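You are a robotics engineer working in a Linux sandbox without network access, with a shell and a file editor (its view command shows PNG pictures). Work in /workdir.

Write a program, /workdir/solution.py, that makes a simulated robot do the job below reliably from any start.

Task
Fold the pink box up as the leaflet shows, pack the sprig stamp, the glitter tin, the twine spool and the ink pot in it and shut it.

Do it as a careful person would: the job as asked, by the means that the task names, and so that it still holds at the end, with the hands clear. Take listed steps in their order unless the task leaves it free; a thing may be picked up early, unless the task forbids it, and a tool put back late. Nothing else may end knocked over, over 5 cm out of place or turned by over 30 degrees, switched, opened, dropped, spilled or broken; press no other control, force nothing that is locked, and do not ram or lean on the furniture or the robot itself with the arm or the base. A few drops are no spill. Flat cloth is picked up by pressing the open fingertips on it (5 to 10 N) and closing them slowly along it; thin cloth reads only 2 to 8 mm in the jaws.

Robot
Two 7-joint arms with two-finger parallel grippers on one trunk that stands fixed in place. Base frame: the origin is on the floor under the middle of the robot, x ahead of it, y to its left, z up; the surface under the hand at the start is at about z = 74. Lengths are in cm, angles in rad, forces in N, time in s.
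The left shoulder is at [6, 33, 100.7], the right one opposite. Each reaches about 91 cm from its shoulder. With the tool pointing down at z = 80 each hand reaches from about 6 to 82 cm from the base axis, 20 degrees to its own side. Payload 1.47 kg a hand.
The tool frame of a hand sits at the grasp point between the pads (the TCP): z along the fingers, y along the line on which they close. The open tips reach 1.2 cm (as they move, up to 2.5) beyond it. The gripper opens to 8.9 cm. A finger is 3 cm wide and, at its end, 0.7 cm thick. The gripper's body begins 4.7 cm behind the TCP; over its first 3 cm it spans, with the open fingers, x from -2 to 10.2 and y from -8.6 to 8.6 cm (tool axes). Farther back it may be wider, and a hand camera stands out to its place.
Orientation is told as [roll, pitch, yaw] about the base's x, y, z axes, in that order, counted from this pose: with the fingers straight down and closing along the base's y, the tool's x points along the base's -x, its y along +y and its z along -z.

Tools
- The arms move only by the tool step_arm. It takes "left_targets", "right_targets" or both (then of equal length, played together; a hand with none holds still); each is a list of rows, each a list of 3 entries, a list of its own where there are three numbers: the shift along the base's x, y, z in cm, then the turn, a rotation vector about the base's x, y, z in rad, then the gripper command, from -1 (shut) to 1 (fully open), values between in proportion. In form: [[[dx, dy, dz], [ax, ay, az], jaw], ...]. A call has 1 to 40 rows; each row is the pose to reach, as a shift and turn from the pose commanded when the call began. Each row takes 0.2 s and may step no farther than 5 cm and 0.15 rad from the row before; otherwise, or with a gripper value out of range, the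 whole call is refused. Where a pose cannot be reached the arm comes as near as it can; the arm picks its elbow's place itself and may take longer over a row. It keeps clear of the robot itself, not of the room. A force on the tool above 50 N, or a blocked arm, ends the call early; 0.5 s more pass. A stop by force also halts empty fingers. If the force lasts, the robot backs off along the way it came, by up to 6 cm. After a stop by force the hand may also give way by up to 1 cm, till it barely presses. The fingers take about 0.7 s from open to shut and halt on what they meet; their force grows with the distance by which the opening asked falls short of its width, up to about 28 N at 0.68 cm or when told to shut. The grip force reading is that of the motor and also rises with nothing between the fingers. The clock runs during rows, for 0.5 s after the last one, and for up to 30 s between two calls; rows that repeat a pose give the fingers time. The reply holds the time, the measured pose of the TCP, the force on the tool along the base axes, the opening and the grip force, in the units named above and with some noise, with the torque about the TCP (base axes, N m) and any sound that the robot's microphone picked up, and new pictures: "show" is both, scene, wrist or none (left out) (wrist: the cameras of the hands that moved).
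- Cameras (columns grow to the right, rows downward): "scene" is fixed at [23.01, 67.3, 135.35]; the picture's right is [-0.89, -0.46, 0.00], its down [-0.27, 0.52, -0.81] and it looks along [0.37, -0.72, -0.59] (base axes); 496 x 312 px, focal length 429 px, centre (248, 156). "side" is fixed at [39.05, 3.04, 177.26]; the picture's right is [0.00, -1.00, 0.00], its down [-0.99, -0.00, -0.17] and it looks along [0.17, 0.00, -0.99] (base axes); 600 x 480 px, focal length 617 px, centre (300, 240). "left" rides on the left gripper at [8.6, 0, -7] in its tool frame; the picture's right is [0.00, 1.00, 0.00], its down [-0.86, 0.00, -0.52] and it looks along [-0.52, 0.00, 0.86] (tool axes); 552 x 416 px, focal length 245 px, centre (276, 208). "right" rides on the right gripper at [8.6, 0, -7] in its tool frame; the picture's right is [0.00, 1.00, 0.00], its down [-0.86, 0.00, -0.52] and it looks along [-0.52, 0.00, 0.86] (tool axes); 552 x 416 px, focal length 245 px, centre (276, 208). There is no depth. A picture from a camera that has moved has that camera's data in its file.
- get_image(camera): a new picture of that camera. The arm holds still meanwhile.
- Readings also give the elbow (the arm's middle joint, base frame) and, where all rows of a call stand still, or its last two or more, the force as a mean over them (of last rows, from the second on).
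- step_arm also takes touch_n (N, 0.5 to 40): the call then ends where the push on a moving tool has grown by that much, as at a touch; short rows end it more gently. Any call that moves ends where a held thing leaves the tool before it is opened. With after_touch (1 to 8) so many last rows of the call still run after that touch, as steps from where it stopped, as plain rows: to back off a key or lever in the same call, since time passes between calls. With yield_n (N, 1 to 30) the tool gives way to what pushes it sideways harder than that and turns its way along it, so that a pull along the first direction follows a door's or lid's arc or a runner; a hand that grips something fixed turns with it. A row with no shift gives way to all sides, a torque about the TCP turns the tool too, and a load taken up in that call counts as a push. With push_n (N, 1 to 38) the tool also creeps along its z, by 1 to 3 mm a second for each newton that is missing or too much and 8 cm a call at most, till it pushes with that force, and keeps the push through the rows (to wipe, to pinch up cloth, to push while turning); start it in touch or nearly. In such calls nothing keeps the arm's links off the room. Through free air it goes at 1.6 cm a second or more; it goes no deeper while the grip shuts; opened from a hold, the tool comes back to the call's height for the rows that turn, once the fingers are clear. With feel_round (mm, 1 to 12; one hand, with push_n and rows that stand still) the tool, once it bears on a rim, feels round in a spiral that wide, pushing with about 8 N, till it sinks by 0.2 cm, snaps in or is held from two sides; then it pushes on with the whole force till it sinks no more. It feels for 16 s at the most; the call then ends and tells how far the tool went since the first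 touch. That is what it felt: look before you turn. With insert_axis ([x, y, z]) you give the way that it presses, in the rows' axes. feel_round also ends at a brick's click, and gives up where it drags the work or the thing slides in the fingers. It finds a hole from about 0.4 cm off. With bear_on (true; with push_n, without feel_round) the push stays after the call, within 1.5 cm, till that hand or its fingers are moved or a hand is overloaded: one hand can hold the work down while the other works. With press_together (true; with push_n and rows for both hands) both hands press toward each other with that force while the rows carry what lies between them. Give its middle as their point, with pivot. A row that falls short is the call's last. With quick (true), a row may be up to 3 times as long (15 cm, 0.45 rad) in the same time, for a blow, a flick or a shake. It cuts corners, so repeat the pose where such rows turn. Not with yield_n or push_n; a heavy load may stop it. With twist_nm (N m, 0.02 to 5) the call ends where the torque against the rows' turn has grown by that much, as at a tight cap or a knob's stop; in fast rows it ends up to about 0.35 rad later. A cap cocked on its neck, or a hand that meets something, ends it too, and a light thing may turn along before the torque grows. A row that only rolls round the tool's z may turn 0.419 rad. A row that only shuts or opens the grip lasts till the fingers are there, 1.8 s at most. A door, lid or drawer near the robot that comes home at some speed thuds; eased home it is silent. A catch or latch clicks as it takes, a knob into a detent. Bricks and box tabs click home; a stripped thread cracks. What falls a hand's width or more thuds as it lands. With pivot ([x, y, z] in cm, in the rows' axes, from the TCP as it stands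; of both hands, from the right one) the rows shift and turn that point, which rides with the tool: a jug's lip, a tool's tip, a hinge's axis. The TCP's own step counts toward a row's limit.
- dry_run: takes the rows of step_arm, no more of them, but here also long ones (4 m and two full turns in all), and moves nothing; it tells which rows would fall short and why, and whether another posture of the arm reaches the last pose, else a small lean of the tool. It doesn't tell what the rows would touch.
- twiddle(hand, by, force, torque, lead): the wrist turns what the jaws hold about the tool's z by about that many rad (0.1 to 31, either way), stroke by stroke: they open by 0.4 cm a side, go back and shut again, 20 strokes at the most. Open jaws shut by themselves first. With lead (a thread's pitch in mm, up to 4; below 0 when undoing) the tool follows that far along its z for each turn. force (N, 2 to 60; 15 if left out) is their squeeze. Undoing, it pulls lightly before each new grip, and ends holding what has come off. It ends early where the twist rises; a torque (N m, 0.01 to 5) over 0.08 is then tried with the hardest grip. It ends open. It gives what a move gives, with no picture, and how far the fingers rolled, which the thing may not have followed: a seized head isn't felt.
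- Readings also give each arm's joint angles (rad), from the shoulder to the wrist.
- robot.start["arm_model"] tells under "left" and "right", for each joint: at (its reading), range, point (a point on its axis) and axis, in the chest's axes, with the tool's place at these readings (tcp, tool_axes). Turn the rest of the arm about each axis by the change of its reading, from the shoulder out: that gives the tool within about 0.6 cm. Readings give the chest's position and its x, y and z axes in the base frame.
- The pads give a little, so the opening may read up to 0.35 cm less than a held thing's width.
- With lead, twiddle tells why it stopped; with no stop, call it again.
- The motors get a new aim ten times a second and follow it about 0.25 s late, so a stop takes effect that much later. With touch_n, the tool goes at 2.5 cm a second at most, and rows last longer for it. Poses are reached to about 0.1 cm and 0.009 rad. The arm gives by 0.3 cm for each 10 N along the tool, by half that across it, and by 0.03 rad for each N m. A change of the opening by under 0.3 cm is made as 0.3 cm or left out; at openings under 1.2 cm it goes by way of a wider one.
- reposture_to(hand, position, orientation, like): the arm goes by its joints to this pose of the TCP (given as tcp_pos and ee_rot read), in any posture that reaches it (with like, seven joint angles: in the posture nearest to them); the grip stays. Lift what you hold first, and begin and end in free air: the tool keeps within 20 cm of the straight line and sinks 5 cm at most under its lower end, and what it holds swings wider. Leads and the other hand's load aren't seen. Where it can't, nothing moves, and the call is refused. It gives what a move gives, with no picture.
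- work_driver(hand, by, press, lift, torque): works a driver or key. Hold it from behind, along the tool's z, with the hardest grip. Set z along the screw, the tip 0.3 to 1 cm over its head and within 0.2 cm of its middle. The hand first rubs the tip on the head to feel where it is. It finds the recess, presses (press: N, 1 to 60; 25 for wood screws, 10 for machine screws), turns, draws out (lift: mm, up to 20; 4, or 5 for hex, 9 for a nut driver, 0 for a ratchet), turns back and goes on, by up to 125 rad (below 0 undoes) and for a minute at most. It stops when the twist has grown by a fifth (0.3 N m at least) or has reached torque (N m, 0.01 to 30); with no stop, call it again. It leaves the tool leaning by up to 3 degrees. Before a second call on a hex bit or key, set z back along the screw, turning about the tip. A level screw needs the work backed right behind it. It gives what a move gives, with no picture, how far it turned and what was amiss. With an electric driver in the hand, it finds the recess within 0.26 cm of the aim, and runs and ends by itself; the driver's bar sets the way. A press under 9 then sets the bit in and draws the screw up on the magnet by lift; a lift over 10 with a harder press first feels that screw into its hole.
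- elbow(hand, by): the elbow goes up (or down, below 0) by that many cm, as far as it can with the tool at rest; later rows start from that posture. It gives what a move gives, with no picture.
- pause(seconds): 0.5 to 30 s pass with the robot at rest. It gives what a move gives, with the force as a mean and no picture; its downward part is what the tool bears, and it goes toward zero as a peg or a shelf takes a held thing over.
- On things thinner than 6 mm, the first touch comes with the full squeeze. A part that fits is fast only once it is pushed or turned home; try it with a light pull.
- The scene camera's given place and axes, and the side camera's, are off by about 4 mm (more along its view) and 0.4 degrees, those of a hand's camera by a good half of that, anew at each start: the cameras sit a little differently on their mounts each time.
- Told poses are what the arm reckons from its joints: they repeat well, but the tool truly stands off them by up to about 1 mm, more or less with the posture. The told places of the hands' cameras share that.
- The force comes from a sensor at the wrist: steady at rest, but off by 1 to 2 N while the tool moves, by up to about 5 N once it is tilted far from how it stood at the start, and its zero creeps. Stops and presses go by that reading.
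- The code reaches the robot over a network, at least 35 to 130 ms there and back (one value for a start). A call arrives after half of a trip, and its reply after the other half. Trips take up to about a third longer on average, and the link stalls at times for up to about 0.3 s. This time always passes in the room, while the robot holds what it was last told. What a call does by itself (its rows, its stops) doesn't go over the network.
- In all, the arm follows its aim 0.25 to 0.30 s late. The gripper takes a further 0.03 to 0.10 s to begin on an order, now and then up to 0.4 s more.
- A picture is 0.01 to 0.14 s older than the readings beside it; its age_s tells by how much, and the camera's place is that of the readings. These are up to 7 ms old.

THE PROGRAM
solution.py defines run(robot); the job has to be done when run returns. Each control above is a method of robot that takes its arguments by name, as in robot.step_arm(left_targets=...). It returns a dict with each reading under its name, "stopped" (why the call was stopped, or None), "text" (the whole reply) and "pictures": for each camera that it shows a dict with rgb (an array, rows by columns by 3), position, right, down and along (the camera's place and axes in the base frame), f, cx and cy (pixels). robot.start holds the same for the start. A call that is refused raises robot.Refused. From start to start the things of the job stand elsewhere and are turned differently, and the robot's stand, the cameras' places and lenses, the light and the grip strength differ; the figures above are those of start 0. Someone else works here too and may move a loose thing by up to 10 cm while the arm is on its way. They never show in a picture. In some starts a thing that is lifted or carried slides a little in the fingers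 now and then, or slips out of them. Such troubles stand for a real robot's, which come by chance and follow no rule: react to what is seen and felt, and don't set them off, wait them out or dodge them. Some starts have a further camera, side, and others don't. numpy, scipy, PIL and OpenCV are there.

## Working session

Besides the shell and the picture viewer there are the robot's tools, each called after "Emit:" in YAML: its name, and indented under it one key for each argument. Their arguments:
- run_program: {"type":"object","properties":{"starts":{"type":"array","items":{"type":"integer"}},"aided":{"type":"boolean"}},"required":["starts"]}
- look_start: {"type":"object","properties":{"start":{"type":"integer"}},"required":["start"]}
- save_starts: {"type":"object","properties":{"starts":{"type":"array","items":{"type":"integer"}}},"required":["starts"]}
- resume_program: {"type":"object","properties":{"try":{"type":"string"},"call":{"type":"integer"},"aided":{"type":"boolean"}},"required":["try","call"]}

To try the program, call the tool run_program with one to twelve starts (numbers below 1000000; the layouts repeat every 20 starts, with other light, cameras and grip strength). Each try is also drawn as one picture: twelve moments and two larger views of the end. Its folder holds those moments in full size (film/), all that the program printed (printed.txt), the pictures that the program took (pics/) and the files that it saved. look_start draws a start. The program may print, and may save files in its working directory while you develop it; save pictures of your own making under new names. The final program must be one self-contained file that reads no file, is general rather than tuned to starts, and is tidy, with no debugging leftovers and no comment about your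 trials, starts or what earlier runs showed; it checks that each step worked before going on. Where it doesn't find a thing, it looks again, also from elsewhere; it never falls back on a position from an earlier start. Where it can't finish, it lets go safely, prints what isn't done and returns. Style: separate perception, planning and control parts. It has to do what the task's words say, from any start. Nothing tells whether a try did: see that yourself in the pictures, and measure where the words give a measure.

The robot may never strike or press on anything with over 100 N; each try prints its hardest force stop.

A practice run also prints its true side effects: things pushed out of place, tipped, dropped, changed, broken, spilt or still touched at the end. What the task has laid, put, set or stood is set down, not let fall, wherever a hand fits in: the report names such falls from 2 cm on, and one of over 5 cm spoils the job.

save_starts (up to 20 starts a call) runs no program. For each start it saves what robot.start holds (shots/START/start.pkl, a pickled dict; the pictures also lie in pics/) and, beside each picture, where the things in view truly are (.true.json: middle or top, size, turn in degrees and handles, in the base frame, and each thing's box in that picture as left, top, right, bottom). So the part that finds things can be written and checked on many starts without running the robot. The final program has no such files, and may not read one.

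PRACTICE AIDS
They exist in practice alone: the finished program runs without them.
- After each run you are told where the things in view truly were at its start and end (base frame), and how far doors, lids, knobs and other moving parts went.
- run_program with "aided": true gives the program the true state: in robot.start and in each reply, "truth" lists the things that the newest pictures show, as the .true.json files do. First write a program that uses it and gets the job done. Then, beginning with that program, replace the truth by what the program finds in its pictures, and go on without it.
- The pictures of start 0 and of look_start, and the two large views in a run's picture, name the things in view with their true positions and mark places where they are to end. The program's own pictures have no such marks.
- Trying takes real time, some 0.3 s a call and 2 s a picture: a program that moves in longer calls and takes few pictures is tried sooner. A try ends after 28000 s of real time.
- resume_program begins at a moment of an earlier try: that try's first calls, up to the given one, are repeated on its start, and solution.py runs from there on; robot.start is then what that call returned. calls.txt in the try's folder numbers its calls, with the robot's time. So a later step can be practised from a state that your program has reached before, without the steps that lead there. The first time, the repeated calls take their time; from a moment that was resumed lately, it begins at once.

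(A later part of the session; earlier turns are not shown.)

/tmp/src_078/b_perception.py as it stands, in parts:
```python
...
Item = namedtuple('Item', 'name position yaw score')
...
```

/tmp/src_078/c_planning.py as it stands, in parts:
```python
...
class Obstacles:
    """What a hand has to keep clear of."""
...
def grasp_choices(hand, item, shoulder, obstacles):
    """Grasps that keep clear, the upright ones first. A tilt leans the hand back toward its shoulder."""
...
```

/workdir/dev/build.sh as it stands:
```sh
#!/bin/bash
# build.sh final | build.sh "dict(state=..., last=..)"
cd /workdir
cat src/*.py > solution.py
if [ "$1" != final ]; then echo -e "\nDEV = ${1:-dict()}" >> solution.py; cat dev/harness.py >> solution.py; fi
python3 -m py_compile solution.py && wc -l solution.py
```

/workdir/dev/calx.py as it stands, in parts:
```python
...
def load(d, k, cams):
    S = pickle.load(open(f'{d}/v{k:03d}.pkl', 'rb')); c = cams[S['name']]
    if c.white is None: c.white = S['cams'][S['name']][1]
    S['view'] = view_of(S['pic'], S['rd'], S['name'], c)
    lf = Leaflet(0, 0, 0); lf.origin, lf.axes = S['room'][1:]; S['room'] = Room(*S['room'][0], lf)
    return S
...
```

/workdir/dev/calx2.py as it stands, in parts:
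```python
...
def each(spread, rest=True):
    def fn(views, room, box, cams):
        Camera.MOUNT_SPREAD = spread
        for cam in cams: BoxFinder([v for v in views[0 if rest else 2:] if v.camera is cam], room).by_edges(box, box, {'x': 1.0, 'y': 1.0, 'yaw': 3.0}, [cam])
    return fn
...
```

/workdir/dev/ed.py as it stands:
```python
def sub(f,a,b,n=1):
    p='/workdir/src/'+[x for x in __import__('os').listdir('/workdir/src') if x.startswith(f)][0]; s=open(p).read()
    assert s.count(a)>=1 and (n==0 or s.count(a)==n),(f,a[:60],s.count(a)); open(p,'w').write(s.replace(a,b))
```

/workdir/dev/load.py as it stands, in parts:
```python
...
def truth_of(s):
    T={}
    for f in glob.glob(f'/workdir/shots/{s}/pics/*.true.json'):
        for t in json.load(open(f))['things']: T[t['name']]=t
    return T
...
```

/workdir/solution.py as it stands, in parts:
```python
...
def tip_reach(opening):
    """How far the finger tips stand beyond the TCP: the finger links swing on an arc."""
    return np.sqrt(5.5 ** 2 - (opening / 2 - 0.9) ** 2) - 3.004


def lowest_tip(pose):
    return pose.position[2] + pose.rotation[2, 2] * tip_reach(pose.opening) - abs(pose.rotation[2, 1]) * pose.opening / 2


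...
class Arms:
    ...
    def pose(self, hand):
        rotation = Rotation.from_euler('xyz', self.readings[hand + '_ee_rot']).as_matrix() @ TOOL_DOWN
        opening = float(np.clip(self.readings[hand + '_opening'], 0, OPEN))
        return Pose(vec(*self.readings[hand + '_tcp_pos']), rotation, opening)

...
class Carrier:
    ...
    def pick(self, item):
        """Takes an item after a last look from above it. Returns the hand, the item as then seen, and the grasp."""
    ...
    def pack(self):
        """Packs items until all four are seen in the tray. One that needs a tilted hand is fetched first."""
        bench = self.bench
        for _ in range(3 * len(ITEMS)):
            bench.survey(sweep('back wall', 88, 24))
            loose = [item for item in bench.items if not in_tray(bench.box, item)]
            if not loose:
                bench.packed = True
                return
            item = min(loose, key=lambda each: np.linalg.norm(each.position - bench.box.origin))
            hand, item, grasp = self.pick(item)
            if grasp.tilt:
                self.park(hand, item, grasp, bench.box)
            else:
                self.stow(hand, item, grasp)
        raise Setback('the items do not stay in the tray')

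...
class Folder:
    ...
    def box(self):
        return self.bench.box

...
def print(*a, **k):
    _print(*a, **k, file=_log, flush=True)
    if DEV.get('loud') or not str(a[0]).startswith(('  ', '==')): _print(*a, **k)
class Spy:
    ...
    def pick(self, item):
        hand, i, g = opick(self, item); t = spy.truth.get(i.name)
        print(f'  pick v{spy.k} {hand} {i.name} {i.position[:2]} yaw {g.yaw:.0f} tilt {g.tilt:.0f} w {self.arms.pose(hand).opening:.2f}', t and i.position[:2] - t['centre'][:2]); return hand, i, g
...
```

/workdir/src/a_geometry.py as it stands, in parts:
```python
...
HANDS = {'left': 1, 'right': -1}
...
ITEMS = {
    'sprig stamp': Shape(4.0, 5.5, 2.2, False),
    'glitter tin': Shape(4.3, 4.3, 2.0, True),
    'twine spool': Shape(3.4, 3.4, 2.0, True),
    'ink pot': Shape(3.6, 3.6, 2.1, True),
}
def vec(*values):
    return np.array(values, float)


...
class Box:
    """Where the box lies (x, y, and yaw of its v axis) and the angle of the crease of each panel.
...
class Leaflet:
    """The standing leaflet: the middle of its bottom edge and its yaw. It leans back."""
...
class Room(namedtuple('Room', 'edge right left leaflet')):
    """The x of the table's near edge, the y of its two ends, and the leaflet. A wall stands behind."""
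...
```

```bash
cd /workdir; dev/build.sh final; awk 'length>120{print FILENAME": "FNR": "length}' src/*.py; python3 -m pyflakes solution.py 2>&1 | head; python3 - <<'E'
import ast,re
s=open('/workdir/solution.py').read(); t=ast.parse(s)
names=[n.name for n in ast.walk(t) if isinstance(n,(ast.FunctionDef,ast.ClassDef))]
names+=[x.id for n in ast.walk(t) if isinstance(n,ast.Assign) for tg in n.targets for x in ast.walk(tg) if isinstance(x,ast.Name) and x.id.isupper()]
names+=[x.attr for n in ast.walk(t) if isinstance(n,ast.Assign) for tg in n.targets for x in ast.walk(tg) if isinstance(x,ast.Attribute)]
print([n for n in set(names) if len(re.findall(r'\b'+n+r'\b',s))<2])
E
sed -n 268,385p src/b_perception.py
```

```text
2147 solution.py
src/a_geometry.py: 79: 121
python3.13: No module named pyflakes
['__getitem__']


def find_room(views):
    """Finds the table's edges in a plan of 1 cm cells, and then the leaflet. None if either is not seen."""
    xs, ys = np.arange(14.0, 80.0), np.arange(-60.0, 61.0)
    cells = np.stack(np.meshgrid(xs, ys, [TABLE_Z], indexing='ij'), -1)[:, :, 0]
    seen = surface = 0
    for view in views:
        pixels = view.pixels(cells)
        clear = view.sample(view.clear, pixels) > 0.99
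        seen = seen + clear
        surface = surface + clear * view.sample(view.grey | (view.pink > 0.6), pixels)
    middle = np.abs(ys) < 40
    share = (surface[:, middle].sum(1) + 0.1) / (seen[:, middle].sum(1) + 1)
    rise = [share[k:k + 4].mean() - share[k - 4:k].mean() for k in range(4, 40)]
    if max(rise) < 0.4:
        return None
    k = 4 + int(np.argmax(rise))
    edge = xs[k] + 1.5 - np.clip(share[k - 2:k + 2] / share[k + 2], 0, 1).sum()
    across = ys[middle | (surface[k + 2:k + 22].sum(0) > 0.5 * seen[k + 2:k + 22].sum(0))]
    leaflet = find_leaflet(views, edge)
    return leaflet and Room(edge, across[0], across[-1], leaflet)


LEAFLET_PRINT = [[(15.7, 5.3), (11.4, 8.6), (4.7, 6.2), (4.9, 4.1), (9.5, 1.2), (15.7, 3.8)],
                 [(-6.8, 1.1), (-6.8, 7.9), (-13.3, 7.9), (-13.3, 1.1)],
                 [(-11.5, 13.7), (-15.2, 16.2), (-19.0, 13.7), (-15.2, 11.2)]]


def find_leaflet(views, edge):
    """Finds the leaflet by its largest pink drawings, each of which has white paper round it."""
    inner, outer = [], []
    for drawing in map(np.array, LEAFLET_PRINT):
        middle = drawing.mean(0)
        rim = np.vstack([drawing + (np.roll(drawing, -1, 0) - drawing) * t for t in (0, 0.33, 0.67)]) - middle
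        grown = rim / np.linalg.norm(rim, axis=1, keepdims=True)
        inner += [middle + rim - grown * gap for gap in (0.6, 1.6)]
        outer += [middle + rim + grown * gap for gap in (0.6, 1.0)]
    spots = np.vstack(inner + outer)
    signs = np.repeat([1.0, -1.0], len(spots) // 2) / len(spots)
    votes = [((2 * view.pink - 1) * view.trust).astype(np.float32) for view in views]

    def scores(places):
        points = np.array([Leaflet(**place).on_board(spots) for place in places])
        return sum(view.sample(image, view.pixels(points)) for view, image in zip(views, votes)) @ signs

    places = [{'x': edge + depth, 'y': y, 'yaw': yaw} for depth in np.arange(24.0, 50.0, 1.5)
              for y in np.arange(-18.0, 18.1, 1.5) for yaw in (-8.0, 0.0, 8.0)]
    results = [climb(lambda place: scores([place])[0], places[k], {'x': 1.0, 'y': 1.0, 'yaw': 4.0}, 3)
               for k in np.argsort(-scores(places))[:5]]
    place, score = max(results, key=lambda result: result[1])
    return Leaflet(**place) if score > 0.3 else None


class ItemFinder:
    """Finds the items by their colour and tells them apart by hue and silhouette."""
    HUES = {'sprig stamp': (0.15, 0.6), 'glitter tin': (-0.2, 0.4), 'twine spool': (0.5, 2.0)}
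    COLOURED = {'sprig stamp': (1.0, 0.0), 'glitter tin': (0.92, 1.0), 'twine spool': (1.0, 0.0),
                'ink pot': (1.0, 0.45)}

    def __init__(self, view, room):
        self.view, self.room = view, room
        self.allowed = view.clear & (view.paint([room.leaflet.board(0.3)]) == 0)

    def find(self):
        view, items = self.view, []
        for colour, names in ((view.purple, ['ink pot']), (view.warm, list(self.HUES))):
            mask = cv2.morphologyEx((colour & self.allowed).astype(np.uint8), cv2.MORPH_OPEN, np.ones((2, 2)))
            mask = cv2.morphologyEx(mask, cv2.MORPH_CLOSE, np.ones((5, 5)))
            _, labels, stats, _ = cv2.connectedComponentsWithStats(mask)
            for label in np.flatnonzero(stats[1:, cv2.CC_STAT_AREA] > 30) + 1:
                items.append(self._identify((labels == label) & colour, names))
        return [item for item in items if item and item.score > 0.45]

    def _identify(self, blob, names):
        view = self.view
        hull = cv2.convexHull(np.argwhere(blob)[:, ::-1].astype(np.float32))
        eye, axes = view.placement()
        spot = view.ground(np.argwhere(blob).mean(0)[::-1], 1.2)
        area = cv2.contourArea(hull) * ((spot - eye) @ axes[:, 2] / view.focal) ** 2
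        if not (3 < area < 90 and self.room.on_table(spot, 0.5)):
            return None
        filled = cv2.fillConvexPoly(np.zeros(view.size, np.uint8), hull.astype(np.int32), 1)
        rim = cv2.dilate(filled, np.ones((9, 9))) > cv2.dilate(filled, np.ones((5, 5)))
        if (view.warm & self.allowed)[rim].mean() > 0.4:
            return None
        unclipped = blob & ~view.clipped
        sample = unclipped if unclipped.sum() > 0.15 * blob.sum() else blob
        hue = np.median(view.redder[sample]) / np.median(-view.bluer[sample])
        item = max((self._match(name, hull, spot, hue) for name in names), key=lambda match: match.score)
        return item._replace(score=item.score * self.allowed[rim].mean())

    def _match(self, name, hull, spot, hue):
        shape, (share, bottom) = ITEMS[name], self.COLOURED[name]
        levels = [UP * shape.height * bottom, UP * shape.height]
        area = cv2.contourArea(hull)

        def overlap(place):
            ring = share * footprint(shape, place['yaw']) + vec(place['x'], place['y'], TABLE_Z)
            model = cv2.convexHull(self.view.pixels(np.vstack([ring + z for z in levels])).astype(np.float32))
            common = cv2.intersectConvexConvex(hull, model)[0]
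            return common / (area + cv2.contourArea(model) - common)

        steps = {'x': 0.6, 'y': 0.6, **({} if shape.round else {'yaw': 10.0})}
        starts = [{'x': spot[0], 'y': spot[1], 'yaw': yaw} for yaw in range(0, 1 if shape.round else 180, 15)]
        place, score = climb(overlap, max(starts, key=overlap), steps)
        low, high = self.HUES.get(name, (hue, hue))
        score -= min(0.3, 2 * max(low - hue, hue - high, 0))
        return Item(name, vec(place['x'], place['y'], TABLE_Z), place['yaw'], score)


def find_items(views, room):
    """The best sighting at each place, of four items at the most."""
    items = []
    for item in sorted((item for view in views for item in ItemFinder(view, room).find()), key=lambda i: -i.score):
        if all(np.linalg.norm(item.position - other.position) > 3.2 for other in items):
            items.append(item)
    return items[:len(ITEMS)]
```

```bash
cd /workdir; cat > dev/t_order.py <<'E'
exec(open('/workdir/dev/load.py').read())
lf=Leaflet(200,0,0); room=Room(100,-60,60,lf); box=Box({'x':-100.,'y':0.,'yaw':90.})
for s in range(20):
    T=truth_of(s); its=[Item(n,vec(*T[n]['centre'][:2],74),T[n]['yaw']+0,1) for n in ITEMS if n in T]; out=[]
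    for k,i in enumerate(its):
        h='left' if i.position[1]>0 else 'right'; sh=vec(6,33*HANDS[h],100.7)
        a=grasp_choices(h,i,sh,Obstacles(room,box,[])); b=grasp_choices(h,i,sh,Obstacles(room,box,its[k+1:]))
        d=np.linalg.norm((i.position-sh)[:2])
        out.append(f"{i.name.split()[1][:3]}{i.position[:2].round()} d{d:.0f} {len(b)}/{len(a)}")
    print(s,*out,sep=' | ')
E
python3 dev/t_order.py
```

```text
0 | sta[ 64. -24.] d59 11/11 | tin[68. 29.] d62 83/83 | spo[ 74. -31.] d68 83/83 | pot[59. 30.] d53 83/83
1 | sta[ 47. -33.] d41 16/16 | tin[71. 35.] d65 83/83 | spo[ 66. -12.] d63 80/80 | pot[84. 27.] d78 83/83
2 | sta[ 58. -40.] d52 11/11 | tin[73. 35.] d67 83/83 | spo[ 67. -26.] d61 84/84 | pot[50. 40.] d44 87/87
3 | sta[ 74. -37.] d68 11/11 | tin[68.  4.] d69 80/80 | spo[ 55. -29.] d49 83/83 | pot[71. 32.] d65 83/83
4 | sta[ 51. -26.] d45 16/16 | tin[54. 35.] d48 83/83 | spo[ 60. -29.] d54 83/83 | pot[52. 42.] d47 86/86
5 | sta[ 56. -28.] d50 11/11 | tin[77. 24.] d72 84/84 | spo[ 74. -32.] d68 83/83 | pot[59. 40.] d54 87/87
6 | sta[ 51. -28.] d45 10/12 | tin[33. 27.] d28 80/80 | spo[ 58. -27.] d53 84/84 | pot[66. 33.] d60 83/83
7 | sta[56.  1.] d60 20/20 | tin[61. 34.] d55 83/83 | spo[ 53. -20.] d48 80/80 | pot[46. 32.] d40 83/83
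8 | sta[ 61. -30.] d55 16/16 | tin[74. 34.] d69 83/83 | spo[ 45. -23.] d41 80/80 | pot[60. 30.] d55 83/83
9 | sta[ 56. -17.] d52 8/8 | tin[78. 26.] d73 84/84 | spo[ 35. -28.] d29 80/80 | pot[58. 35.] d52 83/83
10 | sta[ 67. -38.] d62 16/16 | tin[61. 41.] d55 87/87 | spo[ 69. -28.] d63 83/83 | pot[93. 32.] d87 83/83
11 | sta[ 50. -23.] d45 16/16 | tin[68. 40.] d62 87/87 | spo[ 59. -23.] d54 80/80 | pot[69. 21.] d64 80/80
12 | sta[ 56. -32.] d51 16/16 | tin[38. 29.] d33 84/84 | spo[ 70. -29.] d64 83/83 | pot[63. 29.] d57 83/83
13 | sta[ 66. -34.] d60 12/12 | tin[81. 37.] d75 83/83 | spo[ 78. -20.] d73 80/80 | pot[55. 32.] d49 83/83
14 | sta[ 57. -10.] d56 16/16 | tin[49. 39.] d43 87/87 | spo[ 50. -32.] d44 83/83 | pot[70. 31.] d64 83/83
15 | sta[ 74. -36.] d68 16/16 | tin[66. 24.] d60 84/84 | spo[ 40. -35.] d34 83/83 | pot[35. 27.] d30 80/80
16 | sta[ 53. -34.] d47 16/16 | tin[63. 28.] d57 84/84 | spo[ 83. -28.] d77 83/83 | pot[56. 34.] d50 83/83
17 | sta[ 42. -30.] d36 8/8 | tin[70. 36.] d64 83/83 | spo[ 63. -20.] d59 80/80 | pot[54. 39.] d49 87/87
18 | sta[ 51. -22.] d47 16/16 | tin[64. 43.] d59 87/87 | spo[ 60. -43.] d55 86/86 | pot[72. 37.] d66 83/83
19 | sta[ 50. -14.] d48 8/8 | tin[68. 31.] d62 81/83 | spo[ 52. -35.] d46 83/83 | pot[56. 36.] d50 83/83
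```

```bash
cd /workdir; cat > /tmp/e1.py <<'E'
exec(open('/workdir/dev/ed.py').read())
sub('a', "    return pose.position[2] + pose.rotation[2, 2] * tip_reach(pose.opening) - abs(pose.rotation[2, 1]) * pose.opening / 2\n",
 "    _, sideways, along = pose.rotation[2]\n    return pose.position[2] + along * tip_reach(pose.opening) - abs(sideways) * pose.opening / 2\n")
sub('g', '''"""Packs items until all four are seen in the tray. One that needs a tilted hand is fetched first."""''', '''"""Packs the items in turn until all are seen in the tray. One that needs a tilted hand is fetched nearer."""''')
sub('g', "            item = min(loose, key=lambda each: np.linalg.norm(each.position - bench.box.origin))\n            hand, item, grasp = self.pick(item)\n",
 "            hand, item, grasp = self.pick(min(loose, key=lambda each: list(ITEMS).index(each.name)))\n")
E
python3 /tmp/e1.py; awk 'length>120{print FILENAME": "FNR": "length}' src/*.py; dev/build.sh final; mkdir -p keep; cp solution.py keep/final_a.py
```

```text
2147 solution.py
```

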